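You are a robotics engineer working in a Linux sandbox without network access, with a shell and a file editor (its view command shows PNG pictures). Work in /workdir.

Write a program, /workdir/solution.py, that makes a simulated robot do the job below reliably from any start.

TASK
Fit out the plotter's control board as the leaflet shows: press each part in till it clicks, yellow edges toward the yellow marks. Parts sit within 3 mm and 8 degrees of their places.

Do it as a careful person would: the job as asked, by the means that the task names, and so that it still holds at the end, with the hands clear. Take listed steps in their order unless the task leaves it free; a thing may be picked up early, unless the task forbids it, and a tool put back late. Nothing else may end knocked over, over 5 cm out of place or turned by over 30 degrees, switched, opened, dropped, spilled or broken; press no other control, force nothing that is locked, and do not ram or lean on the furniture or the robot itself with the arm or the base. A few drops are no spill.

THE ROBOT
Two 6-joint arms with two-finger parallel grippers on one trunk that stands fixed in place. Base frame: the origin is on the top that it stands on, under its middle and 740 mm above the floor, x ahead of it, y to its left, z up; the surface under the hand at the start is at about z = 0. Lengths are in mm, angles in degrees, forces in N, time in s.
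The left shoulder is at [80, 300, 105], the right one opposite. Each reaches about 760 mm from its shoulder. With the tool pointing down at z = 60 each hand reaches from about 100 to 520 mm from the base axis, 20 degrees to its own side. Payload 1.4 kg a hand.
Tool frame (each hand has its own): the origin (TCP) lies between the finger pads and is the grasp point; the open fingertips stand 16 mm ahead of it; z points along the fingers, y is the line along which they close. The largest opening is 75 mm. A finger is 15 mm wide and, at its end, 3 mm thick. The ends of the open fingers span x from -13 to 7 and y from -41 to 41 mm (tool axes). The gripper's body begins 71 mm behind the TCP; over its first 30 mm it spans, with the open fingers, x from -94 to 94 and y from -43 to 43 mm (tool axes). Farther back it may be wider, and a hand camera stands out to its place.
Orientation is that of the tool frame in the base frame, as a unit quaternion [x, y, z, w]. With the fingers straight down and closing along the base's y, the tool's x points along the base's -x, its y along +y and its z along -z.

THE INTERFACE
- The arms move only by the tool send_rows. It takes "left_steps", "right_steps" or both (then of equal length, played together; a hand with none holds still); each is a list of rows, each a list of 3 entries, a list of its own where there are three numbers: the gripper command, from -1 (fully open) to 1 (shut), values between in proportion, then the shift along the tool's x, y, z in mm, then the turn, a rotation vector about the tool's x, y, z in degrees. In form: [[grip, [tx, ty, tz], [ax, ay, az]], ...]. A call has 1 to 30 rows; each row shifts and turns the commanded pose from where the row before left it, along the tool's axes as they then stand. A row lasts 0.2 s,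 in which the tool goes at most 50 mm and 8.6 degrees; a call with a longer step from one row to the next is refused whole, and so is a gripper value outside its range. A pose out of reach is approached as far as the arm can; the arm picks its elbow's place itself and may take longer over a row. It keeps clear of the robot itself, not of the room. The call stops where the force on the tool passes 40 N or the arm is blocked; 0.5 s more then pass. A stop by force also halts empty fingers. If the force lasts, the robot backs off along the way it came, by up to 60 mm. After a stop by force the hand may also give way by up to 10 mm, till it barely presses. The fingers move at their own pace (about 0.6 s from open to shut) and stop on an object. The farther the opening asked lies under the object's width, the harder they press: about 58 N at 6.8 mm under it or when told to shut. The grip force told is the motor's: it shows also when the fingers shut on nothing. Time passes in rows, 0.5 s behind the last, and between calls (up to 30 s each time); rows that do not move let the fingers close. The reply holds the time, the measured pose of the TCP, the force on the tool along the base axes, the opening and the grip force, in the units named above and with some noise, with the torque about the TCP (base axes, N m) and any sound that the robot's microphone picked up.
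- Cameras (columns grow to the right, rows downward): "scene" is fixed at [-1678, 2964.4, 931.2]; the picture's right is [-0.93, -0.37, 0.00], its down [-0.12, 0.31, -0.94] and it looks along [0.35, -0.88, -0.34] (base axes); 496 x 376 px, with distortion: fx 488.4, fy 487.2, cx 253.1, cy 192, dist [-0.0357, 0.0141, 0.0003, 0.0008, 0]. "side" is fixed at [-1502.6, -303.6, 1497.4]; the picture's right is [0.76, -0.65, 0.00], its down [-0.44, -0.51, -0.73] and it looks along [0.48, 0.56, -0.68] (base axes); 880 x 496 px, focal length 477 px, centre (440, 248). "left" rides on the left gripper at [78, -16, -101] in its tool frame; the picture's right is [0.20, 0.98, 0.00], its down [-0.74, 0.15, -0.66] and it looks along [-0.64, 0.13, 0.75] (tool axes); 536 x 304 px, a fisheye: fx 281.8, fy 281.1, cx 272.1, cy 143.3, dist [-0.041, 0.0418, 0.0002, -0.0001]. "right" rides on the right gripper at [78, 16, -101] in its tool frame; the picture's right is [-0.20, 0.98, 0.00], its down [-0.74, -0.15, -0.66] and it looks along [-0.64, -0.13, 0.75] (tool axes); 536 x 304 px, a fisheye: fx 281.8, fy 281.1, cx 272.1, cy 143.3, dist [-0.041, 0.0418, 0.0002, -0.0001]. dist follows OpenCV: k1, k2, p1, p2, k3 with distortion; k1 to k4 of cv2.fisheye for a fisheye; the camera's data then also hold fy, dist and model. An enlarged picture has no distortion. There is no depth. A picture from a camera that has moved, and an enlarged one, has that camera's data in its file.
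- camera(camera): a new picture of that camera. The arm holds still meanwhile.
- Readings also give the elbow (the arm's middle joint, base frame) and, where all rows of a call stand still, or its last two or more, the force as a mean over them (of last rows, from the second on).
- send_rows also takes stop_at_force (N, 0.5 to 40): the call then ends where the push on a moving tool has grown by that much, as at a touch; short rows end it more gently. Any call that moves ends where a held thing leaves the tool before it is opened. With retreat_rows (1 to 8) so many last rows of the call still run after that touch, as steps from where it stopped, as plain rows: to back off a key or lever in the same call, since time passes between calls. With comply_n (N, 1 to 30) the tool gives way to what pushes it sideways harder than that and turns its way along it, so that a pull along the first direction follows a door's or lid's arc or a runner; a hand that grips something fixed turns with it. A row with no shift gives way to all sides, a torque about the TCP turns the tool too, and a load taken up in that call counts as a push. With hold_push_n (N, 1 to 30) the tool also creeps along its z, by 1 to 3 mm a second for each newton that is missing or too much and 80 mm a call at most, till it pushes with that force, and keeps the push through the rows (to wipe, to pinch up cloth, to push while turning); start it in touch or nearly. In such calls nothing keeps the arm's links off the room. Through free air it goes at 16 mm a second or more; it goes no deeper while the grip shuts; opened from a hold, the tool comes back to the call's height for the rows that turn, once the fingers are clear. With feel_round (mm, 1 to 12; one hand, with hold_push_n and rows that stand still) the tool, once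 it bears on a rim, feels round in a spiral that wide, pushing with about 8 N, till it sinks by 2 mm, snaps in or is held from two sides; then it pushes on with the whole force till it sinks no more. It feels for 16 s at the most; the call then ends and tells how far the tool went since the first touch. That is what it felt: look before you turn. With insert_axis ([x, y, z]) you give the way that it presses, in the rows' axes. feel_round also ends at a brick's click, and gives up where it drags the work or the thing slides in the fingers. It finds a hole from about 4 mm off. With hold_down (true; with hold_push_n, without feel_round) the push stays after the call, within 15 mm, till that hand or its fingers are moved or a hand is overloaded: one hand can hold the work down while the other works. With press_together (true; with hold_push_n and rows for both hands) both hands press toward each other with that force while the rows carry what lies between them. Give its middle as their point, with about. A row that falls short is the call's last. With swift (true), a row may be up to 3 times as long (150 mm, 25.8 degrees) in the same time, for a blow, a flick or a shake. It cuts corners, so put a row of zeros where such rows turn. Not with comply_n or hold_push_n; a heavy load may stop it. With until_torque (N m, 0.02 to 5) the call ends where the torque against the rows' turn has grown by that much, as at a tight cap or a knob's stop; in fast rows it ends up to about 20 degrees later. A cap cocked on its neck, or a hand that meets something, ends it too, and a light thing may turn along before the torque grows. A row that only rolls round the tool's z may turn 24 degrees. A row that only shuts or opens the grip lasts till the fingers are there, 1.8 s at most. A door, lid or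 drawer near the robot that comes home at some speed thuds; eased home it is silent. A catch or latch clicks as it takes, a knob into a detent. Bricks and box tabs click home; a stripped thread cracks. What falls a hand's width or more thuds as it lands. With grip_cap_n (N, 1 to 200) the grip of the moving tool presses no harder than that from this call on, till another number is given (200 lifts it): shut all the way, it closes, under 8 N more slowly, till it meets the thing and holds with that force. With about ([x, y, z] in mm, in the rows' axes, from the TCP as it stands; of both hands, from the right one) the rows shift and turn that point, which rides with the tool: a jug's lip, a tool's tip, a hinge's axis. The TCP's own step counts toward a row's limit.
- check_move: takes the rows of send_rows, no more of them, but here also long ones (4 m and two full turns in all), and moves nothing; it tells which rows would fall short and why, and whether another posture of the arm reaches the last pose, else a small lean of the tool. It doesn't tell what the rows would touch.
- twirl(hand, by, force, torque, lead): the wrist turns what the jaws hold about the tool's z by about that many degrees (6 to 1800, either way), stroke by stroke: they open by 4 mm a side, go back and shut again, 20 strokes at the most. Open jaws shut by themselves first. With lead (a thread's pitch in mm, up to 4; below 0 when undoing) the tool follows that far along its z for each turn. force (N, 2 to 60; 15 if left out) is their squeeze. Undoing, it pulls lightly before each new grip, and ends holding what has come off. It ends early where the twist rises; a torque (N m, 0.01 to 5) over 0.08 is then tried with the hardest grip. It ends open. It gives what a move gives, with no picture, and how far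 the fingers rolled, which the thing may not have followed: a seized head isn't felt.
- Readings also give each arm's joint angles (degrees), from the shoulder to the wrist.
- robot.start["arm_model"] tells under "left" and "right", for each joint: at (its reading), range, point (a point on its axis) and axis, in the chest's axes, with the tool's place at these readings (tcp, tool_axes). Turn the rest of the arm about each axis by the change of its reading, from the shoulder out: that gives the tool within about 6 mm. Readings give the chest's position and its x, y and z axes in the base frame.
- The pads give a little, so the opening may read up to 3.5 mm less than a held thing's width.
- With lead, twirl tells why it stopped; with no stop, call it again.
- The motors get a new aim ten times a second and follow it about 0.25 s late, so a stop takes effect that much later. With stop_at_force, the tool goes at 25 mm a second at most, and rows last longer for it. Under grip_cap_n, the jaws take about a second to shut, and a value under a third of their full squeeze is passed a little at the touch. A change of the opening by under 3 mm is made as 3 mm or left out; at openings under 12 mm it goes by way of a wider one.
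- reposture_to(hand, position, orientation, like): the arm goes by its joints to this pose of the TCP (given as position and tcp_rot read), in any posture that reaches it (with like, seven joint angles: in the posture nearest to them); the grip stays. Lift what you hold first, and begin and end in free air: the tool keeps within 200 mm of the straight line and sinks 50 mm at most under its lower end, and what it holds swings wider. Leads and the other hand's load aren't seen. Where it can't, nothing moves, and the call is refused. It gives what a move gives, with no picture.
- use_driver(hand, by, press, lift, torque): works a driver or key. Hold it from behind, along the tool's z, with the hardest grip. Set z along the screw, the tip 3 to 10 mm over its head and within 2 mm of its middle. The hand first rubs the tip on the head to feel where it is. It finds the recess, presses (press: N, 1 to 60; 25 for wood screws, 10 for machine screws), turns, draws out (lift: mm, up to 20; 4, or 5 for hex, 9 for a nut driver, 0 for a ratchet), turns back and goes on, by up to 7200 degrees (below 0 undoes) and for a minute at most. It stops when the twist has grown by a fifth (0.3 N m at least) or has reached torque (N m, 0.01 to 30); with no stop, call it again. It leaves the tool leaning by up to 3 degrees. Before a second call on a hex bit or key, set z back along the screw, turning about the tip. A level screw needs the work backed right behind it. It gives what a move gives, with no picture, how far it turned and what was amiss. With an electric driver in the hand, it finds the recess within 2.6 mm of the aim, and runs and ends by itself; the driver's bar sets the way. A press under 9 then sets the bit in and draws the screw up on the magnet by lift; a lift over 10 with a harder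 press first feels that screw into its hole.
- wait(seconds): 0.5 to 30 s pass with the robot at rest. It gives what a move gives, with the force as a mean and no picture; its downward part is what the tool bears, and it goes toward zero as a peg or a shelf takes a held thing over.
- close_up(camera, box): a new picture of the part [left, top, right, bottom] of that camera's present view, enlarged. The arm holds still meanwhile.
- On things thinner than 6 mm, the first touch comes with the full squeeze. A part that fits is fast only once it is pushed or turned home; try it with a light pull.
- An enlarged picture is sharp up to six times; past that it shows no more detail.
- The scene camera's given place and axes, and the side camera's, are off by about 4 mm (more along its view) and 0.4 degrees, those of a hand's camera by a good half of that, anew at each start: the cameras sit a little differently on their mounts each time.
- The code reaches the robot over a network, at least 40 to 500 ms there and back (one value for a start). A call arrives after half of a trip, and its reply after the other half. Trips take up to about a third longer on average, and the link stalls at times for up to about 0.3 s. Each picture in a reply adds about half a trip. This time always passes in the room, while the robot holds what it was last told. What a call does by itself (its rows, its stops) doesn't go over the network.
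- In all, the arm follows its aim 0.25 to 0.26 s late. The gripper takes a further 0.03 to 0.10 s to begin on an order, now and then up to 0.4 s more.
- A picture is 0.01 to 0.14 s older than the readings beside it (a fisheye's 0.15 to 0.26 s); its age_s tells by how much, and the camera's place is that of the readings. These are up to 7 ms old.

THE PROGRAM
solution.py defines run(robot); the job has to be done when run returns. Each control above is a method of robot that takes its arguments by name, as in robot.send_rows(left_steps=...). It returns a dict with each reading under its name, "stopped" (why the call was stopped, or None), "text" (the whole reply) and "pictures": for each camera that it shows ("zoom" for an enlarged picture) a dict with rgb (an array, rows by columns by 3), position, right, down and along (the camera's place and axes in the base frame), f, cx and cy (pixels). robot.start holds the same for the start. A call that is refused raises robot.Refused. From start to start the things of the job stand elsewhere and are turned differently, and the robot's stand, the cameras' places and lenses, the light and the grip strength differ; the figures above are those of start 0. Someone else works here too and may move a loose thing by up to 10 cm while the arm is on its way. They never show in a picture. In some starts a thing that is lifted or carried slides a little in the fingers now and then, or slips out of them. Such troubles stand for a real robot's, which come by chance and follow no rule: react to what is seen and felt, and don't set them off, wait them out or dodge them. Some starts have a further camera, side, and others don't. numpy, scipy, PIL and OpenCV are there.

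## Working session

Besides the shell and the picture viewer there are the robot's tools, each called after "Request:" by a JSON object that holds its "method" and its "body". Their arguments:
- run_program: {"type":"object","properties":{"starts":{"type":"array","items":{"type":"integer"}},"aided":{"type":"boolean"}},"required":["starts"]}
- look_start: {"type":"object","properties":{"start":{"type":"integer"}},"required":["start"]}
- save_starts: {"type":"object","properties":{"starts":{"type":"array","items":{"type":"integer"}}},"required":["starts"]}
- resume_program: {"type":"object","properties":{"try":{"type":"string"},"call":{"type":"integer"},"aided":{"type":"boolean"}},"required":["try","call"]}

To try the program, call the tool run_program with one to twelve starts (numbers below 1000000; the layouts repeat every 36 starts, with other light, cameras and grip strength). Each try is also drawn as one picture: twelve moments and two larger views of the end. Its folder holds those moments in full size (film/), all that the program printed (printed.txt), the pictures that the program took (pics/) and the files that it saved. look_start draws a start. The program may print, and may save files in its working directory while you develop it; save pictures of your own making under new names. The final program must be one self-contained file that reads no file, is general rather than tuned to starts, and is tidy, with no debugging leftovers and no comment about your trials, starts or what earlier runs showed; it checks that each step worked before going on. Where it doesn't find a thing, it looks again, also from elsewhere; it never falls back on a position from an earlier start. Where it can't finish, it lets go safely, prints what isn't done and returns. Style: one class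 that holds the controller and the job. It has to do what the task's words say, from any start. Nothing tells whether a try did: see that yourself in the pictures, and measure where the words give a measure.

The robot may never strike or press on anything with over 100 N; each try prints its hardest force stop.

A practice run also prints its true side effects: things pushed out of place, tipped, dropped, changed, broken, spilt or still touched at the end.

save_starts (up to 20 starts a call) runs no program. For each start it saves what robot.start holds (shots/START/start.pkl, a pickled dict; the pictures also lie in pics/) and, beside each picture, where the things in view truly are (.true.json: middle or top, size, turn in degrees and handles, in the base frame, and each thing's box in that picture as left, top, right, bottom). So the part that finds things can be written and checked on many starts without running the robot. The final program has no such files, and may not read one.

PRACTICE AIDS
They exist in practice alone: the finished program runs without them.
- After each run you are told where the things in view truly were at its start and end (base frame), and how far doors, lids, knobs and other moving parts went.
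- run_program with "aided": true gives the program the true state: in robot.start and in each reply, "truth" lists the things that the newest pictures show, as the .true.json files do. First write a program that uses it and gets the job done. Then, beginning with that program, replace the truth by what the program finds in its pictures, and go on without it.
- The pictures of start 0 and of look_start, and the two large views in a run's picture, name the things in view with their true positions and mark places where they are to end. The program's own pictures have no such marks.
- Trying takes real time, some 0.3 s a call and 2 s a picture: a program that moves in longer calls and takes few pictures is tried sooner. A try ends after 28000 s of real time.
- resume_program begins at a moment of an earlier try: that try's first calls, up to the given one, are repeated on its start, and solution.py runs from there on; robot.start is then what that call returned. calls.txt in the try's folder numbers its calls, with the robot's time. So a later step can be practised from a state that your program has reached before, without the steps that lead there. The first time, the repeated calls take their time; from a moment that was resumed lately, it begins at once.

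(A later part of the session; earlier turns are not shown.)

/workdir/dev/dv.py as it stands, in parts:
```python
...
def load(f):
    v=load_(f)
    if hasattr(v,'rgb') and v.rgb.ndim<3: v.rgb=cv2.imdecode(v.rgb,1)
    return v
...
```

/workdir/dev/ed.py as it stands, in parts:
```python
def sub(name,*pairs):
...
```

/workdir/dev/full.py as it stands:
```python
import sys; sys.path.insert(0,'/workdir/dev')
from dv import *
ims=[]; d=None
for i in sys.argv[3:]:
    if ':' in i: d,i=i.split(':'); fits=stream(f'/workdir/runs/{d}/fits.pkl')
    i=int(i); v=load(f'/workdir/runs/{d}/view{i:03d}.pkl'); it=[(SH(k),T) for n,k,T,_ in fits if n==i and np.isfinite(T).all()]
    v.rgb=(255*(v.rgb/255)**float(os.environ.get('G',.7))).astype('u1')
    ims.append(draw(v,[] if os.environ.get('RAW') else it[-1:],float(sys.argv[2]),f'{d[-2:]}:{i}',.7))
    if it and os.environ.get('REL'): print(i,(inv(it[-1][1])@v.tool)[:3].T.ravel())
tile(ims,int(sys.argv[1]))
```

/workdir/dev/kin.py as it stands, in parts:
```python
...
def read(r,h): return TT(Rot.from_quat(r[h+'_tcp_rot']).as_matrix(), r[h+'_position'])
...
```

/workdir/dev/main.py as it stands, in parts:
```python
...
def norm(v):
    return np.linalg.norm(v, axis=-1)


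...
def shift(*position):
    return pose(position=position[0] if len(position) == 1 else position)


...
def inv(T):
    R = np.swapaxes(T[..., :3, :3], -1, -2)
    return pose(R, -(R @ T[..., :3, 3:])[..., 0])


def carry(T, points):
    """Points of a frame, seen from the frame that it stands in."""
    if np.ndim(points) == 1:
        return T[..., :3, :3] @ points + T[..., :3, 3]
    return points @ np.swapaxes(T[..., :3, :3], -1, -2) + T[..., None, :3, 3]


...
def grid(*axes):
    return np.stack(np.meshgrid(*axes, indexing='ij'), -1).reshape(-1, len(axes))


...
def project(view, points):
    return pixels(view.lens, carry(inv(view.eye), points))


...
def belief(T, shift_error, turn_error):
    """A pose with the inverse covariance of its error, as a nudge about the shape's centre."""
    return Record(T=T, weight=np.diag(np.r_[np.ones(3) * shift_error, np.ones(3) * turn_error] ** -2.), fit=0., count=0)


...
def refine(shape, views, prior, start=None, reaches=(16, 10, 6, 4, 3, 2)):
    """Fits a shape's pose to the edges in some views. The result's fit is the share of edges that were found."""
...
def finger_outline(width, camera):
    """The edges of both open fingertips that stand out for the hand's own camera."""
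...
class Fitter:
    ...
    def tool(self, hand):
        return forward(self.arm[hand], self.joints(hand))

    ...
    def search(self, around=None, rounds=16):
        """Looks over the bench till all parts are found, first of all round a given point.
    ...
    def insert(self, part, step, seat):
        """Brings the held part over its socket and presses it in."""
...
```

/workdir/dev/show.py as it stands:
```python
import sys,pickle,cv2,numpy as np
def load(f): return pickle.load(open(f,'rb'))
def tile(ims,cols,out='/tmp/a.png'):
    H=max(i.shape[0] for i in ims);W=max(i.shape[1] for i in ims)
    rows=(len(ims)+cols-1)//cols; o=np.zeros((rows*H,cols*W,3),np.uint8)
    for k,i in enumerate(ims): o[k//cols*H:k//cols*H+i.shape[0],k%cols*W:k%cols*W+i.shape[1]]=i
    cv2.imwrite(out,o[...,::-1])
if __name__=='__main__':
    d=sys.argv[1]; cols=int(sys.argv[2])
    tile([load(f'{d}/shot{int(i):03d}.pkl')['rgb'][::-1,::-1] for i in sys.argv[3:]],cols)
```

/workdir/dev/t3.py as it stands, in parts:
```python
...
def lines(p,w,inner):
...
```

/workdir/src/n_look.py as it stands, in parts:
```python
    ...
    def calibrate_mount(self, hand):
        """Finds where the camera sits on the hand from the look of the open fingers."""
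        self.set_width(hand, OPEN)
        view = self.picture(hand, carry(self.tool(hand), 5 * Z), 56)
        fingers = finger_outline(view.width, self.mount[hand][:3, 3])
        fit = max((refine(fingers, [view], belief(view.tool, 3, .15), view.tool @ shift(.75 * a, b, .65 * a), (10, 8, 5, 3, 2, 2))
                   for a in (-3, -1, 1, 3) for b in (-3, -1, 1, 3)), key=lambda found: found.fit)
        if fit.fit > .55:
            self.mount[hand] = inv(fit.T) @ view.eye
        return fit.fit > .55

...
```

```bash
cd /workdir/dev; grep -n "def finger_outline" -A28 ../src/*.py | cut -d- -f3- | cut -c1-170; cat dv.py | head -50; cat > /tmp/m3.py <<'E'
import sys; sys.path.insert(0,'/workdir/dev')
from tp import *
ims=[]
for d,ns in (('047_start33',(0,1,2)),('047_start32',(0,1))):
  for n in ns:
    v=load(f'/workdir/runs/{d}/view%03d.pkl'%n); v.cache={}; fingers=finger_outline(v.width,v.mount[:3,3])
    fit=max((refine(fingers,[v],belief(v.tool,3,.15),v.tool@shift(.75*a,b,.65*a),(10,8,5,3,2,2)) for a in (-3,-1,1,3) for b in (-3,-1,1,3)),key=lambda f:f.fit)
    print(d,n,v.hand,v.width,v.rgb.shape,'%.2f'%fit.fit,(inv(v.tool)@fit.T)[:3,3].round(1))
    im=(255*(v.rgb/255)**.6).astype('u1').copy()
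    for T,c in ((v.tool,(255,0,0)),(fit.T,(0,255,0))):
        for u in project(v,carry(T,fingers.lines.point)): cv2.circle(im,tuple(u.round().astype(int).tolist()),1,c,-1)
    ims.append(cv2.resize(im,(560,int(560*im.shape[0]/im.shape[1]))))
tile(ims,3)
E
python3 /tmp/m3.py
```

```text
../src/e_things.py:132:def finger_outline(width, camera):
    """The edges of both open fingertips that stand out for the hand's own camera."""
    ends = np.array([((6.6, 3.37, 12.8), (6.6, 7.77, -12)), ((6.6, 7.77, -12), (6.6, 13.5, -25.7)),
                     ((6.6, 0, 14.8), (6.6, 1, 14.8)), ((6.6, 1.5, 15.56), (6.6, 2.2, 15.56)),
                     ((6.6, 0, 14.8), (-4.9, 0, 14.8)), ((-4.9, 0, 14.8), (-26.2, 0, -11.2))])
    a, b = np.repeat(ends + (0, width / 2, 0), 8, 0).swapaxes(0, 1)
    point, tangent = a + (b - a) * np.tile(np.linspace(.15, .85, 8), len(ends))[:, None], unit(b - a)
    index = np.arange(2 * len(point))
    return Record(centre=camera, lines=Record(index=index, point=np.r_[point, point * (1, -1, 1)],
                                              tangent=np.r_[tangent, tangent * (1, -1, 1)], inner=index, outer=index + 1))


@lru_cache(None)
def leaflet_shape():
    """The leaflet's frame has its origin at the middle of its foot, and y up the sheet."""
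    return make_shape([block('white', 420, (0, 297), (-1, 0))], 6.)


def leaflet_tints():
    xs, ys = np.linspace(-200, 200, 17), np.linspace(10, 287, 12)
    margin, inside = np.r_[grid(xs, (6, 291), (0,)), grid((-204, 204), ys, (0,))], grid(xs[::2], ys[::2], (0,))
    foot, ring = grid(xs, (-3,), (9, 25)), np.r_[grid(xs, (307,), (0,)), grid((-219, 219), ys, (0,))]
    counts = [len(points) for points in (margin, inside, foot, ring)]
    return np.r_[margin, inside, foot, ring], np.repeat([M.white, M.table, M.table, M.white], counts), np.repeat([1, -.5, 1, -1], counts)
import os
os.environ['OMP_NUM_THREADS']='1'
import sys,time,glob,pickle,json
from main import *
from show import tile,load as load_
def load(f):
    v=load_(f)
    if hasattr(v,'rgb') and v.rgb.ndim<3: v.rgb=cv2.imdecode(v.rgb,1)
    return v
def stream(f):
    f=open(f,'rb'); out=[]
    while True:
        try: out.append(pickle.load(f))
        except EOFError: return out
def SH(k): return board_shape() if k=='board' else part_shape(k)
cv2.setNumThreads(1)
np.set_printoptions(suppress=True,precision=2,linewidth=170)
def views(d,gain=True):
    V=[load(f) for f in sorted(glob.glob(f'/workdir/runs/{d}/view*.pkl'))]
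    for h in SIDE:
        if V and not hasattr(V[0],'gain'): g=BENCH/bench_colour([v.rgb for v in V if v.hand==h])
        else: continue
        for v in V:
            if v.hand==h: v.gain_=g
    for v in V:
        if hasattr(v,'gain_'): v.gain=v.gain_
    return V
def draw(v,items,scale=1.,label=None,r=1.):
    im=cv2.resize(v.rgb,None,fx=scale,fy=scale,interpolation=cv2.INTER_CUBIC if scale>=1 else cv2.INTER_AREA)
    for sh,T in items:
        o=seen_outline(sh,T,v)
        for u in (project(v,carry(T,o.point))+.5)*scale-.5: cv2.circle(im,tuple((u*16).astype(int).tolist()),int(16*r),(255,0,255),-1,cv2.LINE_AA,4)
    im=np.ascontiguousarray(im[::-1,::-1])
    if label is not None: cv2.putText(im,str(label),(3,16),0,.5,(255,255,0),1,cv2.LINE_AA)
    return im
def views16(d):
    V=views(d)
    for v in V:
        v.eye=shift(0,0,6)@v.eye; v.tool=shift(0,0,6)@v.tool; v.blockers=placed(shift(0,0,6),v.blockers)
    return V
D16=[os.path.basename(os.path.dirname(f)) for f in sorted(glob.glob('/workdir/runs/016_*/final.pkl'))]
def restore(d,name):
    st=load(f'/workdir/runs/{d}/start.pkl'); f=Fitter(Record(start=st)); vars(f).update(load(f'/workdir/runs/{d}/{name}'))
    for p in f.parts: p.shape=part_shape(p.kind)
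    return f
047_start33 0 left 75.0 (536, 536, 3) 0.90 [-0.1 -0.3  0.6]
047_start33 1 right 75.0 (536, 536, 3) 0.47 [ 0.3  1.2 -0.4]
047_start33 2 right 75.0 (536, 536, 3) 0.49 [ 1.  -4.1 -0.9]
047_start32 0 left 75.0 (536, 536, 3) 0.91 [ 0.1 -1.7  0.2]
047_start32 1 right 75.0 (536, 536, 3) 0.83 [-1.9 -0.1  0.3]
```

View /tmp/a.png

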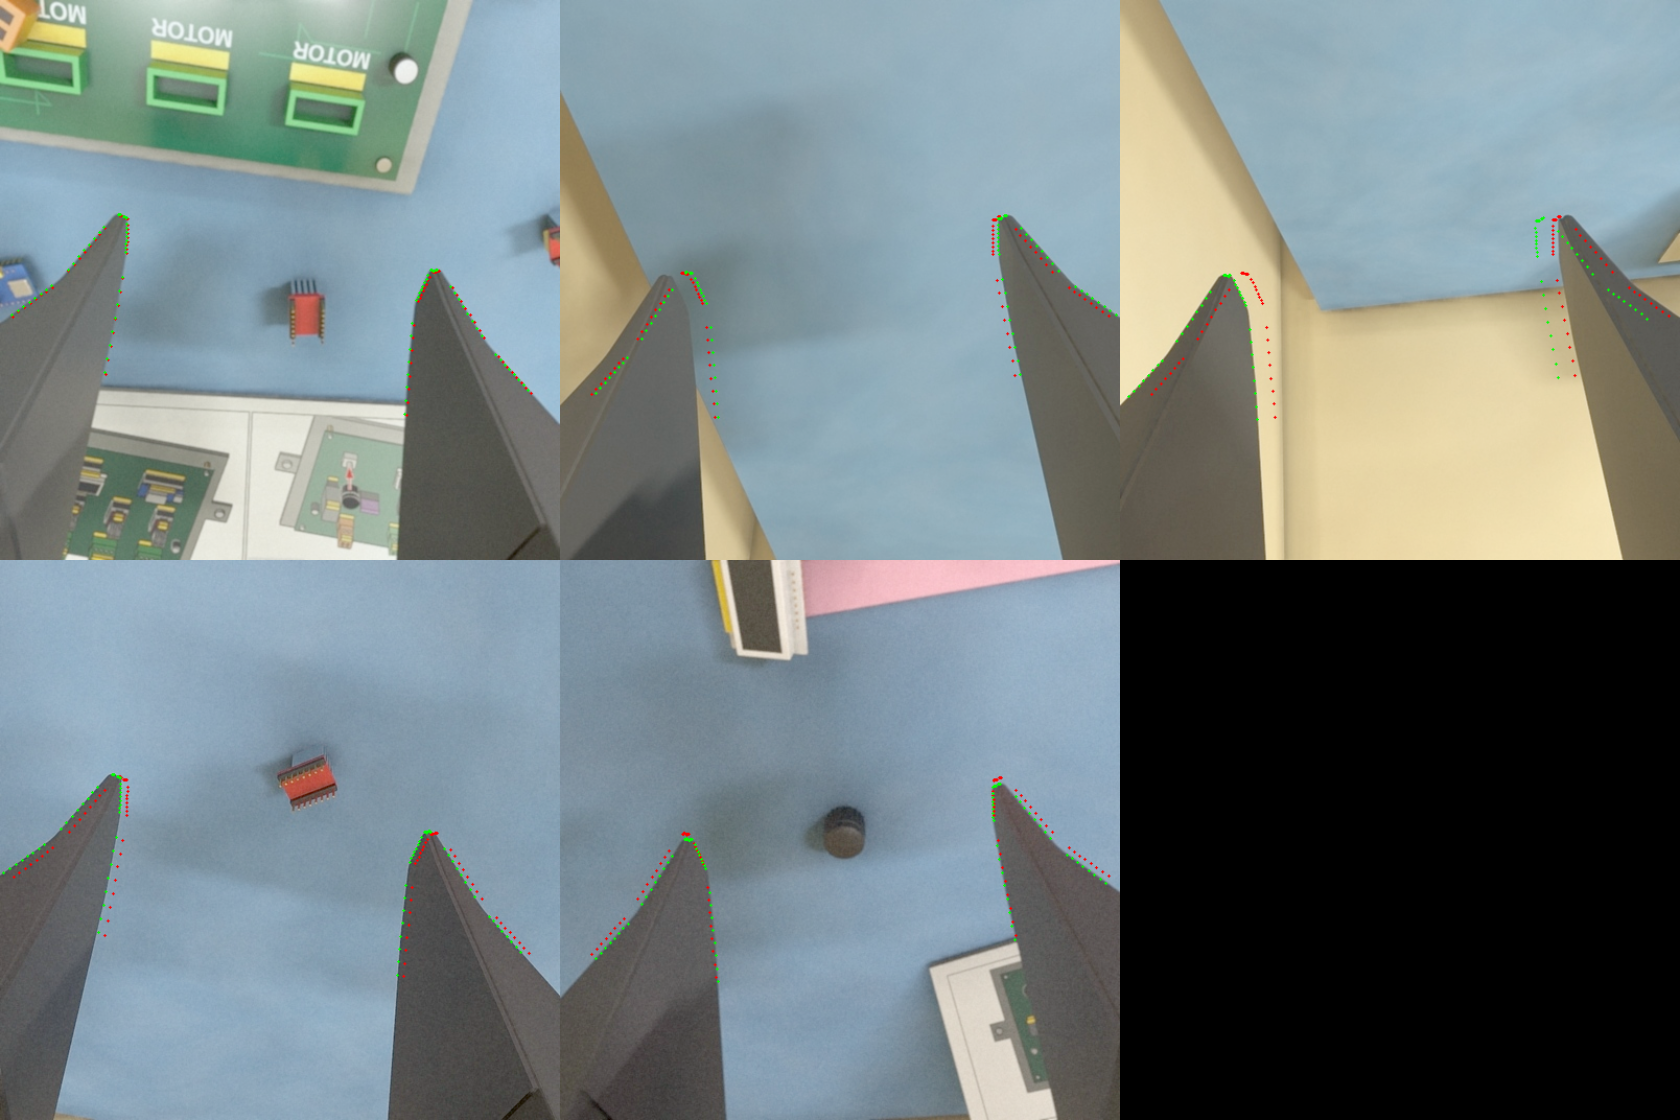

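```bash
cd /workdir/dev; cat > /tmp/m3.py <<'E'
import sys; sys.path.insert(0,'/workdir/dev')
from tp import *
for d in sorted(glob.glob('/workdir/runs/047_start*')+glob.glob('/workdir/runs/044_start*')):
  out=[]
  for n in (0,1):
    v=load(f'{d}/view%03d.pkl'%n); v.cache={}; fingers=finger_outline(v.width,v.mount[:3,3]); t=time.time()
    old=max((refine(fingers,[v],belief(v.tool,3,.15),v.tool@shift(.75*a,b,.65*a),(10,8,5,3,2,2)) for a in (-3,-1,1,3) for b in (-3,-1,1,3)),key=lambda f:f.fit)
    new=max((refine(fingers,[v],belief(v.tool,4,.15),v.tool@shift(v.mount[:3,:3]@g),(10,8,5,3,2,2)) for g in grid((-4.5,-1.5,1.5,4.5),(-4.5,-1.5,1.5,4.5),(-10,-5,0,5,10))),key=lambda f:f.fit)
    out.append('%.2f %s -> %.2f %s'%(old.fit,(v.mount[:3,:3].T@(inv(v.tool)@old.T)[:3,3]).round(1),new.fit,(v.mount[:3,:3].T@(inv(v.tool)@new.T)[:3,3]).round(1)))
  print(d[-11:],' | '.join(out),'%.1fs'%(time.time()-t))
E
python3 /tmp/m3.py
```

```text
044_start20 0.85 [-0.3 -0.5  1.7] -> 0.85 [-0.3 -0.5  1.7] | 0.86 [ 0.5  2.3 -0.5] -> 0.86 [ 0.5  2.3 -0.5] 0.4s
044_start21 0.90 [ 2.  -0.4  5.1] -> 0.90 [ 2.  -0.5  5.1] | 0.81 [-1.7 -1.   2.1] -> 0.81 [-1.7 -1.   2.1] 0.4s
044_start22 0.92 [ 0.2  0.5 -0.3] -> 0.92 [ 0.2  0.5 -0.4] | 0.89 [ 0.3  2.9 -2.5] -> 0.89 [ 0.3  2.9 -2.5] 0.4s
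044_start23 0.91 [ 1.9 -1.3  1.7] -> 0.91 [ 1.9 -1.3  1.7] | 0.88 [0.1 1.  0.7] -> 0.88 [0.1 1.  0.7] 0.4s
044_start24 0.92 [ 2.2 -1.9  6.4] -> 0.92 [ 2.2 -1.9  6.5] | 0.86 [1.4 2.1 5.1] -> 0.86 [1.4 2.1 5.2] 0.3s
044_start25 0.87 [ 3.4 -1.3  2.5] -> 0.87 [ 3.4 -1.3  2.5] | 0.73 [-1.7 -0.2 -1.6] -> 0.73 [-1.7 -0.2 -1.6] 0.4s
044_start26 0.88 [-0.4  1.9  2.7] -> 0.88 [-0.4  1.9  2.7] | 0.82 [ 0.5  0.3 -6.6] -> 0.82 [ 0.5  0.3 -6.6] 0.4s
044_start27 0.89 [-1.3 -0.7 -2.7] -> 0.89 [-1.3 -0.7 -2.7] | 0.88 [ 0.9  0.4 -1. ] -> 0.88 [ 0.9  0.4 -1. ] 0.4s
044_start28 0.81 [0.5 0.6 0.2] -> 0.81 [0.5 0.6 0.2] | 0.82 [-1.3  1.1 -0.2] -> 0.82 [-1.3  1.1 -0.2] 0.4s
044_start29 0.90 [3.1 2.2 1.2] -> 0.90 [3.1 2.2 1.2] | 0.86 [ 1.4 -1.1 -1.9] -> 0.86 [ 1.4 -1.1 -2. ] 0.4s
044_start30 0.89 [0.5 1.5 2.7] -> 0.89 [0.5 1.5 2.8] | 0.86 [3.8 3.1 1.3] -> 0.86 [3.8 3.1 1.3] 0.4s
044_start31 0.87 [ 0.8 -0.8  0.5] -> 0.88 [ 0.8 -0.8  0.5] | 0.80 [ 2.4  1.4 -1.6] -> 0.80 [ 2.4  1.4 -1.6] 0.4s
047_start32 0.91 [-1.6 -0.5 -0.2] -> 0.91 [-1.6 -0.5 -0.2] | 0.83 [0.3 1.2 1.5] -> 0.83 [0.3 1.2 1.5] 0.4s
047_start33 0.90 [-0.4 -0.4  0.5] -> 0.90 [-0.4 -0.4  0.5] | 0.47 [ 1.1 -0.1 -0.6] -> 0.78 [-1.6  1.5 -9.9] 0.4s
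047_start34 0.92 [ 1.1 -0.6 -0.4] -> 0.92 [ 1.1 -0.6 -0.4] | 0.86 [-0.8  1.4  1.8] -> 0.86 [-0.8  1.4  1.9] 0.4s
047_start35 0.90 [-2.5 -0.8  0.2] -> 0.90 [-2.5 -0.8  0.2] | 0.86 [-1.7  5.5  3.5] -> 0.86 [-1.7  5.5  3.6] 0.4s
047_start38 0.92 [ 0.  -2.1  6.1] -> 0.92 [ 0.  -2.1  6.2] | 0.91 [ 1.1  1.1 -0.8] -> 0.91 [ 1.1  1.1 -0.8] 0.4s
047_start39 0.91 [-0.1 -0.   4.7] -> 0.91 [-0.1 -0.   4.7] | 0.87 [ 0.7 -0.7 -3. ] -> 0.87 [ 0.7 -0.7 -3. ] 0.4s
047_start43 0.90 [-1.   0.5 -4. ] -> 0.90 [-1.   0.5 -4. ] | 0.86 [ 2.2  1.  -0. ] -> 0.86 [ 2.2  1.  -0.1] 0.4s
047_start45 0.90 [-0.2 -1.6 -0.2] -> 0.90 [-0.2 -1.6 -0.2] | 0.90 [-2.   1.   2.5] -> 0.90 [-2.   1.   2.6] 0.4s
047_start55 0.86 [-2.   2.  -4.1] -> 0.86 [-2.   2.  -4.1] | 0.79 [ 0.2  5.7 -1. ] -> 0.79 [ 0.2  5.7 -1. ] 0.4s
047_start56 0.83 [-1.4  3.7  0.3] -> 0.83 [-1.4  3.7  0.3] | 0.87 [2.2 2.  0.5] -> 0.87 [2.2 2.  0.5] 0.4s
047_start61 0.81 [ 1.2  2.  -3.4] -> 0.81 [ 1.2  2.  -3.5] | 0.81 [ 1.6  1.5 -2.4] -> 0.81 [ 1.6  1.5 -2.5] 0.4s
047_start64 0.91 [ 1.2 -0.3 -0.1] -> 0.91 [ 1.2 -0.3 -0.1] | 0.85 [ 0.5  1.3 -2.4] -> 0.84 [ 0.5  1.3 -2.4] 0.4s
```

```bash
cd /workdir/dev; python3 - <<'E'
from ed import sub
sub('n_look.py',("        fit = max((refine(fingers","        if fit.fit > .55:"),
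"""        starts = view.tool @ shift(3 * grid(range(-2, 3), range(-2, 3), range(-4, 5, 2)) @ self.mount[hand][:3, :3].T)
        fit = max((refine(fingers, [view], belief(view.tool, 4, .15), start, (10, 8, 5, 3, 2, 2)) for start in starts),
                  key=lambda found: found.fit)
""")
E
sed -n '/def calibrate_mount/,/def note_board/p' ../src/n_look.py; cat ed.py; grep -v "wait\|bear\|pokes" ../runs/047_start38/log.txt | tail -75 | cut -c1-190
```

```text
    def calibrate_mount(self, hand):
        """Finds where the camera sits on the hand from the look of the open fingers."""
        self.set_width(hand, OPEN)
        view = self.picture(hand, carry(self.tool(hand), 5 * Z), 56)
        fingers = finger_outline(view.width, self.mount[hand][:3, 3])
        starts = view.tool @ shift(3 * grid(range(-2, 3), range(-2, 3), range(-4, 5, 2)) @ self.mount[hand][:3, :3].T)
        fit = max((refine(fingers, [view], belief(view.tool, 4, .15), start, (10, 8, 5, 3, 2, 2)) for start in starts),
                  key=lambda found: found.fit)
        if fit.fit > .55:
            self.mount[hand] = inv(fit.T) @ view.eye
        return fit.fit > .55

    def note_board(self, view, board):
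def sub(name,*pairs):
    s=open('/workdir/src/'+name).read()
    for a,b in zip(pairs[::2],pairs[1::2]):
        if isinstance(a,tuple):
            i=s.index(a[0]); j=s.index(a[1],i) if a[1] else len(s); s=s[:i]+b+s[j:]
        else:
            assert a in s,(name,a); s=s.replace(a,b)
    open('/workdir/src/'+name,'w').write(s)
[8726 c1772 v531] examine [ 54. 191.  12.] ['display'] best 0.37 NONE d[-401  254    4] tilt 0 yaw 164.0
[8737 c1777 v533] overlook right [433. -25. 272.]
[8739 c1780 v535] overlook right [ 470. -222.  292.]
[8746 c1783 v537] overlook right [ 413. -121.  287.]
[8754 c1787 v539] overlook right [ 374. -233.  364.]
[8759 c1789 v540] examine [ 345. -444.   12.] ['display'] best -0.13 NONE d[-110 -381    4] tilt 0 yaw 164.0
[8764 c1792 v542] overlook right [ 302. -129.  332.]
[8764 c1792 v542] searched; missing {'display': 1} holders [0, 1]
[8764 c1792 v542]   SETBACK Setback('no display is to be found') []
[8764 c1792 v542] STEP 1 display cpu 480 real 7225
[8764 c1792 v542] search ()
[8767 c1794 v543] overlook right [288.  81. 302.]
[8779 c1797 v544] overlook right [ 196. -378.  375.]
[8789 c1801 v545] overlook left [ 193. -122.  386.]
[8792 c1804 v546] overlook left [269.  52. 280.]
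[8796 c1806 v547] overlook left [271. 297. 392.]
[8800 c1808 v548] examine [ 83. 536.  12.] ['display'] best 0.82 NONE d[-372  599    4] tilt 0 yaw 164.0
[8807 c1810 v549] overlook left [284. 142. 345.]
[8810 c1813 v551] overlook left [340. 117. 293.]
[8819 c1817 v553] overlook right [ 138. -524.  386.]
[8831 c1821 v555] overlook left [ 407. -105.  315.]
[8834 c1823 v556] examine [306.  24.  30.] ['display'] best 0.87 display [296  38  29] up[-0.2  1.   0.2] low 11.4 y1.0 | d[-159  101   21] tilt 0 yaw 164.0
[8853 c1830 v559]   study FAILED display [296  38  29] up[-0.2  1.   0.2] low 11.4 y1.0 | d[-159  101   21] tilt 0 yaw 164.0
[8863 c1833 v560] examine [306.  21.  30.] ['display'] best 0.62 display [300  39  32] up[0.6 0.8 0.1] low 9.5 y1.0 | d[-155  102   24] tilt 0 yaw 164.0
[8875 c1839 v563]   study FAILED display [300  39  32] up[0.6 0.8 0.1] low 9.5 y1.0 | d[-155  102   24] tilt 0 yaw 164.0
[8880 c1841 v564] examine [309.  21.  30.] ['display'] best 0.53 NONE d[-146   84   22] tilt 0 yaw 164.0
[8886 c1843 v565] examine [ 83. 533.  12.] ['display'] best 0.71 NONE d[-372  596    4] tilt 0 yaw 164.0
[8895 c1846 v566] examine [ 534. -252.   12.] ['display'] best 0.96 NONE d[  79 -189    4] tilt 0 yaw 164.0
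[8902 c1849 v567] examine [ 62. 530.  12.] ['display'] best 0.79 display [ 47 535  25] up[-0.1  0.7  0.7] low 9.8 y1.0 | d[-408  598   17] tilt 0 yaw 164.0
[8918 c1855 v570]   study FAILED display [ 49 555  25] up[-0.4  0.9  0.1] low 3.6 y2.0 | d[-406  618   17] tilt 0 yaw 164.0
[8918 c1856 v571] examine [ 62. 530.  12.] ['display'] best 0.78 NONE d[-393  593    4] tilt 0 yaw 164.0
[8931 c1860 v573] overlook left [271. 189. 323.]
[8935 c1862 v574] examine [272. 552.  12.] ['display'] best 0.65 NONE d[-183  615    4] tilt 0 yaw 164.0
[8945 c1865 v575] examine [  81. -193.   12.] ['display'] best 0.40 NONE d[-374 -130    4] tilt 0 yaw 164.0
[8957 c1868 v576] examine [438. -51.  12.] ['display'] best 0.76 display [406 -58  24] up[-0.6  0.7 -0.3] low 1.2 y1.0 | d[-49   5  16] tilt 0 yaw 164.0
[8970 c1874 v579]   study FAILED display [400 -61  20] up[0.1 1.  0.1] low 3.2 y2.0 | d[-55   2  12] tilt 0 yaw 164.0
[8982 c1878 v580] examine [438. -51.  12.] ['display'] best 1.13 NONE d[-17  12   4] tilt 0 yaw 164.0
[8992 c1882 v582] overlook left [495.  26. 369.]
[8995 c1885 v584] overlook left [223. 106. 372.]
[8998 c1888 v586] overlook left [431.  53. 337.]
[9002 c1890 v587] examine [45. -1. 12.] ['display'] best 0.00 NONE d[-410   62    4] tilt 0 yaw 164.0
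[9011 c1894 v589] overlook right [ 540. -469.  315.]
[9014 c1897 v591] overlook right [ 472. -386.  329.]
[9026 c1901 v593] overlook left [374.  77. 290.]
[9026 c1901 v593] searched; missing {'display': 1} holders [0, 1]
[9026 c1901 v593]   SETBACK Setback('no display is to be found') []
[9026 c1901 v593] STEP 1 display cpu 535 real 7498
[9026 c1901 v593] search ()
[9029 c1903 v594] overlook left [306. 219. 349.]
[9039 c1906 v595] overlook right [ 366. -446.  401.]
[9047 c1909 v596] overlook left [419. 303. 405.]
[9051 c1911 v597] overlook left [187. 212. 263.]
[9059 c1914 v598] overlook right [ 265. -407.  393.]
[9062 c1916 v599] overlook right [ 311. -214.  316.]
[9073 c1920 v601] overlook left [350. 413. 337.]
[9076 c1923 v603] overlook left [338. 121. 332.]
[9082 c1925 v604] examine [54. 17. 12.] ['display'] best 0.40 NONE d[-401   80    4] tilt 0 yaw 164.0
[9091 c1928 v605] examine [ 345. -444.   12.] ['display'] best -0.02 NONE d[-110 -381    4] tilt 0 yaw 164.0
[9100 c1931 v606] examine [438. -51.  12.] ['display'] best 1.22 NONE d[-17  12   4] tilt 0 yaw 164.0
[9110 c1935 v608] overlook right [264. -76. 309.]
[9110 c1936 v609] examine [291. -54.  30.] ['display'] best 0.39 NONE d[-164    9   22] tilt 0 yaw 164.0
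[9116 c1938 v610] examine [ 15. -58.  12.] ['display'] best 0.72 NONE d[-440    5    4] tilt 0 yaw 164.0
[9122 c1940 v611] examine [543.  18.  12.] ['display'] best 0.79 NONE d[88 81  4] tilt 0 yaw 164.0
[9127 c1942 v612] examine [435. -72.  12.] ['display'] best 0.96 NONE d[-20  -9   4] tilt 0 yaw 164.0
[9135 c1945 v613] examine [ 3. 59. 12.] ['display'] best 0.22 NONE d[-452  122    4] tilt 0 yaw 164.0
[9146 c1949 v615] overlook right [ 426. -297.  289.]
[9149 c1951 v616] examine [291. -54.  30.] ['display'] best 0.40 NONE d[-164    9   22] tilt 0 yaw 164.0
[9161 c1954 v617] examine [291. -33.  30.] ['display'] best 0.96 NONE d[-164   30   22] tilt 0 yaw 164.0
[9170 c1957 v618] examine [ 348. -444.   12.] ['display'] best -0.12 NONE d[-107 -381    4] tilt 0 yaw 164.0
[9180 c1960 v619] examine [438. -51.  12.] ['display'] best 0.77 display [408 -61  31] up[-0.1  1.  -0.3] low 14.6 y1.0 | d[-47   2  23] tilt 0 yaw 164.0
[9196 c1965 v621]   study ok display [403 -54  44] up[ 0.2  1.  -0.2] low 26.4 y2.5 | d[-52   9  36] tilt 0 yaw 164.0
[9196 c1965 v621] searched; missing {} holders [0, 1]
[9196 c1965 v621]   SETBACK Setback('no display is to be found') []
[9196 c1965 v621] TIME UP
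[9196 c1965 v621] END cpu 567 real 7666 mem 288
```

```bash
cd /workdir/dev; grep -n "display" ../runs/047_start38/log.txt | head -24 | cut -c1-190; grep -n "examine \[4[2-7][0-9]\. *-[3-8][0-9]\." ../runs/047_start38/log.txt | cut -c1-150; python3 full.py 4 0.75 047_start38:580 606 612 619 576 561 553 555
```

```text
8:[81 c48 v21] examine [435. -63.  12.] ['display', 'relay'] best 1.20 NONE d[-20   0   4] tilt 0 yaw 164.0
27:[175 c89 v41] examine [ 225. -256.   22.] ['display', 'relay'] best 0.85 NONE d[-230 -193   14] tilt 0 yaw 164.0
28:[180 c91 v42] examine [54. -1. 12.] ['display', 'relay'] best 0.62 NONE d[-401   62    4] tilt 0 yaw 164.0
30:[202 c97 v44] examine [ 225. -256.   22.] ['display', 'relay'] best 0.91 relay [ 225 -256   15] up[-0.9 -0.2 -0.2] low 1.7 y-0.1 | d[-4 -2  0] tilt 97 yaw 82.0
35:[239 c113 v51] examine [ 342. -444.   12.] ['display'] best -0.11 NONE d[-113 -381    4] tilt 0 yaw 164.0
37:[248 c118 v54] examine [51. -1. 12.] ['display'] best 0.95 display [40  7 15] up[-0.8  0.6  0. ] low -8.7 y0.0 | d[-415   70    7] tilt 0 yaw 164.0
38:[267 c125 v57]   study FAILED display [40  7 15] up[-0.8  0.6  0. ] low -8.7 y0.0 | d[-415   70    7] tilt 0 yaw 164.0
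40:[283 c131 v60] examine [57. -4. 12.] ['display'] best 0.34 NONE d[-398   59    4] tilt 0 yaw 164.0
41:[295 c134 v61] examine [170. 551.  12.] ['display'] best 0.82 display [182 571  19] up[-0.3  0.9 -0.1] low -0.8 y1.0 | d[-273  634   11] tilt 0 yaw 164.0
42:[310 c140 v64]   study FAILED display [179 583  22] up[-0.4  0.7 -0.6] low 2.6 y2.0 | d[-276  646   14] tilt 0 yaw 164.0
43:[316 c142 v65] examine [170. 551.  12.] ['display'] best 0.77 display [170 569  20] up[0.1 0.8 0.6] low 4.0 y1.0 | d[-285  632   12] tilt 0 yaw 164.0
44:[329 c148 v68]   study FAILED display [152 581  23] up[-0.4  0.9  0.1] low 1.6 y2.0 | d[-303  644   15] tilt 0 yaw 164.0
46:[338 c153 v71] examine [57. 20. 12.] ['display'] best 0.52 NONE d[-398   83    4] tilt 0 yaw 164.0
49:[357 c162 v76] examine [435. -60.  12.] ['display'] best 0.72 display [403 -57  21] up[ 0.6  0.8 -0.2] low -2.0 y1.0 | d[-52   6  13] tilt 0 yaw 164.0
50:[372 c168 v79]   study FAILED display [396 -45  12] up[-0.3  1.   0. ] low -7.2 y2.0 | d[-59  18   4] tilt 0 yaw 164.0
51:[372 c169 v80] examine [435. -60.  12.] ['display'] best 1.15 NONE d[-20   3   4] tilt 0 yaw 164.0
55:[387 c178 v86] searched; missing {'display': 1} holders [0, 1]
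213:[2848 c552 v122] examine [161. 551.  12.] ['display'] best 0.68 NONE d[-294  614    4] tilt 0 yaw 164.0
215:[2868 c558 v124] examine [143. 542.  12.] ['display'] best 0.68 NONE d[-312  605    4] tilt 0 yaw 164.0
219:[2904 c571 v130] examine [  90. -184.   12.] ['display'] best 0.28 NONE d[-365 -121    4] tilt 0 yaw 164.0
220:[2908 c573 v131] examine [  3. -58.  12.] ['display'] best 0.52 NONE d[-452    5    4] tilt 0 yaw 164.0
222:[2918 c578 v134] examine [ 312. -147.   30.] ['display'] best 0.14 NONE d[-143  -84   22] tilt 0 yaw 164.0
223:[2931 c581 v135] examine [ 63. 191.  12.] ['display'] best 0.35 NONE d[-392  254    4] tilt 0 yaw 164.0
224:[2936 c583 v136] examine [444. -81.  12.] ['display'] best 1.23 NONE d[-11 -18   4] tilt 0 yaw 164.0
7:[77 c46 v20] examine [459. -66.  12.] ['knob'] best 0.81 knob [455 -63  15] up[ 0.9 -0.2  0.3] low 1.2 y0.0 | d[109 380   6] tilt 0 yaw -78.0
8:[81 c48 v21] examine [435. -63.  12.] ['display', 'relay'] best 1.20 NONE d[-20   0   4] tilt 0 yaw 164.0
49:[357 c162 v76] examine [435. -60.  12.] ['display'] best 0.72 display [403 -57  21] up[ 0.6  0.8 -0.2] low -2.0 y1.0 | d[-52   6  13] tilt 0 yaw 16
51:[372 c169 v80] examine [435. -60.  12.] ['display'] best 1.15 NONE d[-20   3   4] tilt 0 yaw 164.0
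224:[2936 c583 v136] examine [444. -81.  12.] ['display'] best 1.23 NONE d[-11 -18   4] tilt 0 yaw 164.0
234:[2993 c607 v148] examine [435. -63.  12.] ['display'] best 1.32 NONE d[-20   0   4] tilt 0 yaw 164.0
535:[7587 c1272 v283] examine [438. -60.  12.] ['display'] best 1.20 NONE d[-17   3   4] tilt 0 yaw 164.0
550:[7646 c1302 v299] examine [435. -81.  12.] ['display'] best 0.83 display [406 -89  25] up[-0.6  0.7 -0.3] low 2.2 y1.0 | d[-49 -26  17] tilt 0 yaw
568:[7750 c1341 v315] examine [435. -72.  12.] ['display'] best 1.26 NONE d[-20  -9   4] tilt 0 yaw 164.0
572:[7773 c1352 v321] examine [444. -54.  12.] ['display'] best 1.19 NONE d[-11   9   4] tilt 0 yaw 164.0
575:[7801 c1361 v324] examine [435. -72.  12.] ['display'] best 1.19 NONE d[-20  -9   4] tilt 0 yaw 164.0
580:[7826 c1375 v332] examine [453. -81.  12.] ['display'] best 1.23 NONE d[ -2 -18   4] tilt 0 yaw 164.0
607:[7947 c1435 v364] examine [435. -72.  12.] ['display'] best 1.17 NONE d[-20  -9   4] tilt 0 yaw 164.0
633:[8100 c1501 v397] examine [444. -54.  12.] ['display'] best 1.14 NONE d[-11   9   4] tilt 0 yaw 164.0
637:[8138 c1513 v402] examine [435. -72.  12.] ['display'] best 1.20 NONE d[-20  -9   4] tilt 0 yaw 164.0
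663:[8286 c1579 v436] examine [435. -72.  12.] ['display'] best 1.18 NONE d[-20  -9   4] tilt 0 yaw 164.0
683:[8411 c1628 v459] examine [435. -72.  12.] ['display'] best 1.16 NONE d[-20  -9   4] tilt 0 yaw 164.0
685:[8419 c1633 v462] examine [438. -51.  12.] ['display'] best 1.33 NONE d[-17  12   4] tilt 0 yaw 164.0
711:[8558 c1697 v494] examine [453. -81.  12.] ['display'] best 1.19 NONE d[ -2 -18   4] tilt 0 yaw 164.0
715:[8592 c1710 v500] examine [435. -51.  12.] ['display'] best 1.20 NONE d[-20  12   4] tilt 0 yaw 164.0
775:[8957 c1868 v576] examine [438. -51.  12.] ['display'] best 0.76 display [406 -58  24] up[-0.6  0.7 -0.3] low 1.2 y1.0 | d[-49   5  16] tilt 0 yaw
777:[8982 c1878 v580] examine [438. -51.  12.] ['display'] best 1.13 NONE d[-17  12   4] tilt 0 yaw 164.0
799:[9100 c1931 v606] examine [438. -51.  12.] ['display'] best 1.22 NONE d[-17  12   4] tilt 0 yaw 164.0
804:[9127 c1942 v612] examine [435. -72.  12.] ['display'] best 0.96 NONE d[-20  -9   4] tilt 0 yaw 164.0
810:[9180 c1960 v619] examine [438. -51.  12.] ['display'] best 0.77 display [408 -61  31] up[-0.1  1.  -0.3] low 14.6 y1.0 | d[-47   2  23] tilt 0 ya
```

View /tmp/a.png

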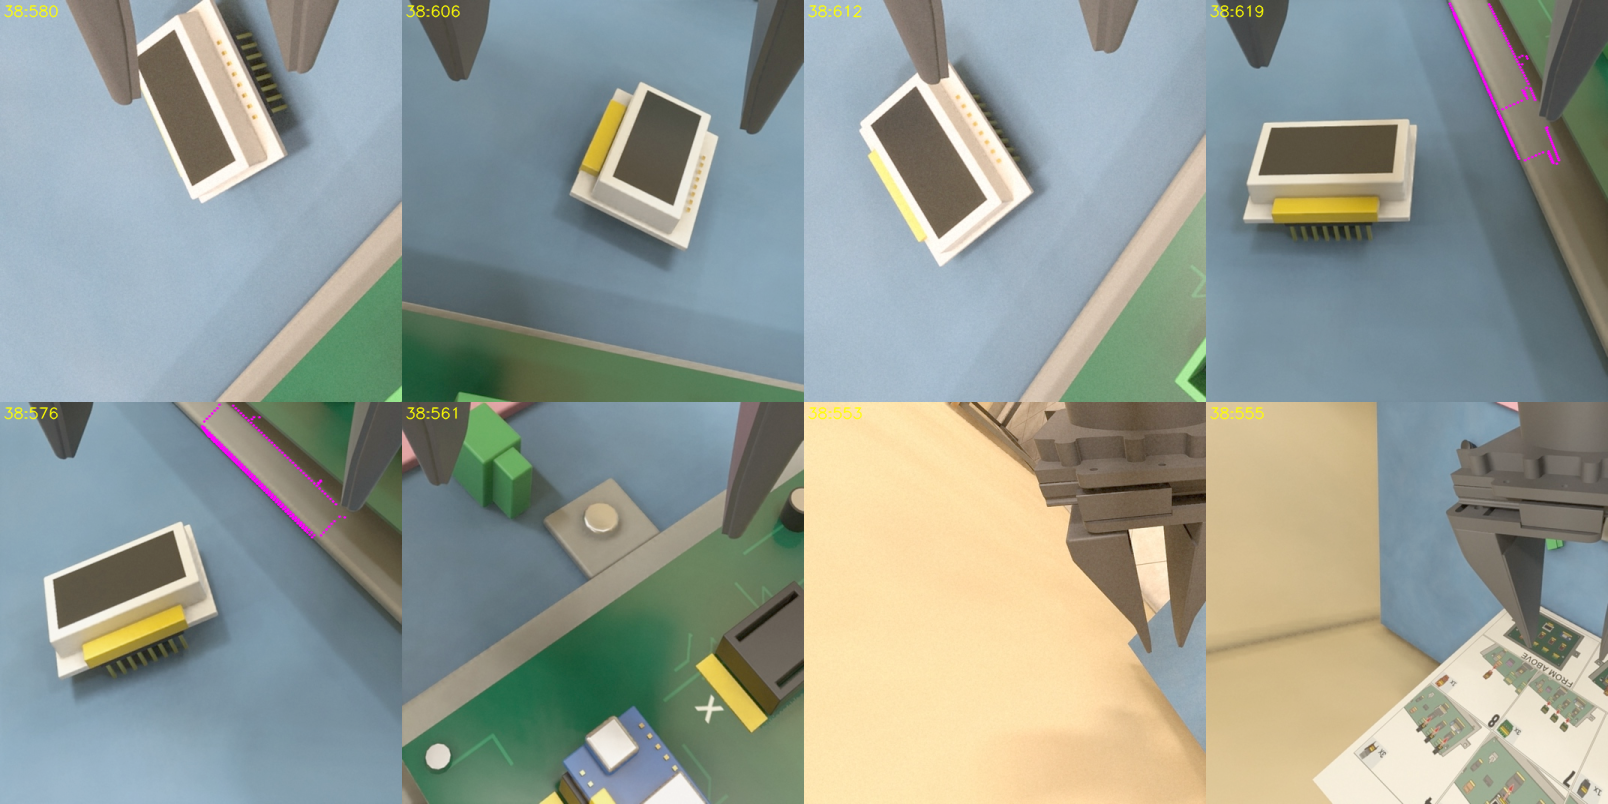

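```bash
cd /workdir/dev; cat > /tmp/fp.py <<'E'
import glob,re,numpy as np
T=[];F=[]
for f in sorted(glob.glob('/workdir/runs/04[0-7]_start*/log.txt')):
    L=open(f).read().split('\n'); ex={}
    for l in L:
        m=re.search(r'examine .* best (\S+) ([a-z ]+) \[',l)
        if m and 'NONE' not in l: ex[m.group(2)]=float(m.group(1))
        m=re.search(r'study ok ([a-z ]+) \[(.*?)\].*\| d\[(.*?)\]',l)
        if m and 'STEP' not in ''.join(L[:L.index(l)]):
            d=np.array(m.group(3).split(),float); k=m.group(1)
            (F if np.linalg.norm(d)>32 else T).append((ex.get(k,0),k,f[14:25],m.group(2),d.tolist()))
print(len(T),len(F))
for k in set(t[1] for t in T): print(k,np.percentile([t[0] for t in T if t[1]==k],[0,3,10,25,50,90]).round(2))
for x in F: print(x)
E
python3 /tmp/fp.py; sed -n '/^def scored/,/^def densest/p;/^def new_part/,/^def middle/p;/^def note/,/^$/p' main.py | head -150
```

```text
542 5
display [0.93 1.   1.13 1.19 1.23 1.27]
knob [1.   1.01 1.03 1.08 1.12 1.17]
relay [0.66 0.76 0.83 0.91 0.99 1.14]
controller [0.65 0.7  0.78 1.   1.15 1.21]
fuse [0.64 0.78 0.83 0.92 1.04 1.21]
stepper [0.71 0.79 0.95 1.01 1.07 1.17]
motor plug [0.73 0.88 0.97 1.01 1.12 1.22]
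power plug [0.75 0.81 0.93 1.11 1.18 1.25]
(0.83, 'relay', '041_start10', '519 122  21', [198.0, 400.0, -3.0])
(0.81, 'display', '042_start19', '494  78  10', [198.0, 136.0, -5.0])
(0.84, 'knob', '042_start9/', ' 499 -305    5', [325.0, 184.0, -4.0])
(0.97, 'display', '042_start9/', ' 537 -282   28', [33.0, 26.0, 20.0])
(0.81, 'knob', '047_start38', '459 -66   8', [113.0, 377.0, -1.0])
def scored(shape, view, found):
    """Adds a score for edges and colours together to a fitted pose."""
    vars(found).update(vars(agreement(shape, found.T, view)))
    found.score = found.fit + .4 * found.colour + .06 * np.tanh(found.yellow / 15)
    found.good = found.fit > .5 and found.score > .62 and found.count > 60
    return found


def rated(shape, view, T, shift_error, turn_error, **options):
    """The pose near T that suits a view best, with its score."""
    return scored(shape, view, hunt(shape, view, belief(T, shift_error, turn_error), **options))


def hypotheses(kind, view, point):
    """The poses that a part of this kind near the point may have, the likeliest first."""
    shape = part_shape(kind)
    poses = [T @ shift(0, 0, 17.5) @ turn(0, 180) if kind == 'knob' and T[2, 2] < 0 else T for T in likely_poses(kind, view, point, 6)]
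    found = [rated(shape, view, T, 4, 7, size=600, keep=1) for T in poses]
    best = max(found, key=lambda each: each.score).T
    found += [rated(shape, view, best @ turn(2, angle), 3, 4) for angle in (0, 180)]
    return sorted(found, key=lambda each: -each.score)


def densest(kind, view, point):
def new_part(kind, T):
    """A part lies at T, unless a hand has it at the pose held in its tool frame. In its socket, it has a step."""
    return Record(kind=kind, shape=part_shape(kind), T=T, weight=belief(T, 30, 30).weight, view=None, sure=False,
                  yellow=0., hand=None, held=None, width=0., step=None, moves=0, misses=0)


def middle(part):
def note(part, found, view, known):
    """Takes a sight of a part into its pose. Tells whether it lies the way round that was thought."""
    part.T, part.weight = merged(part.shape, known, found, view)
    part.view = Record(**{**vars(view), 'cache': {}})
    return right_way_round(part, found.T, view)
```

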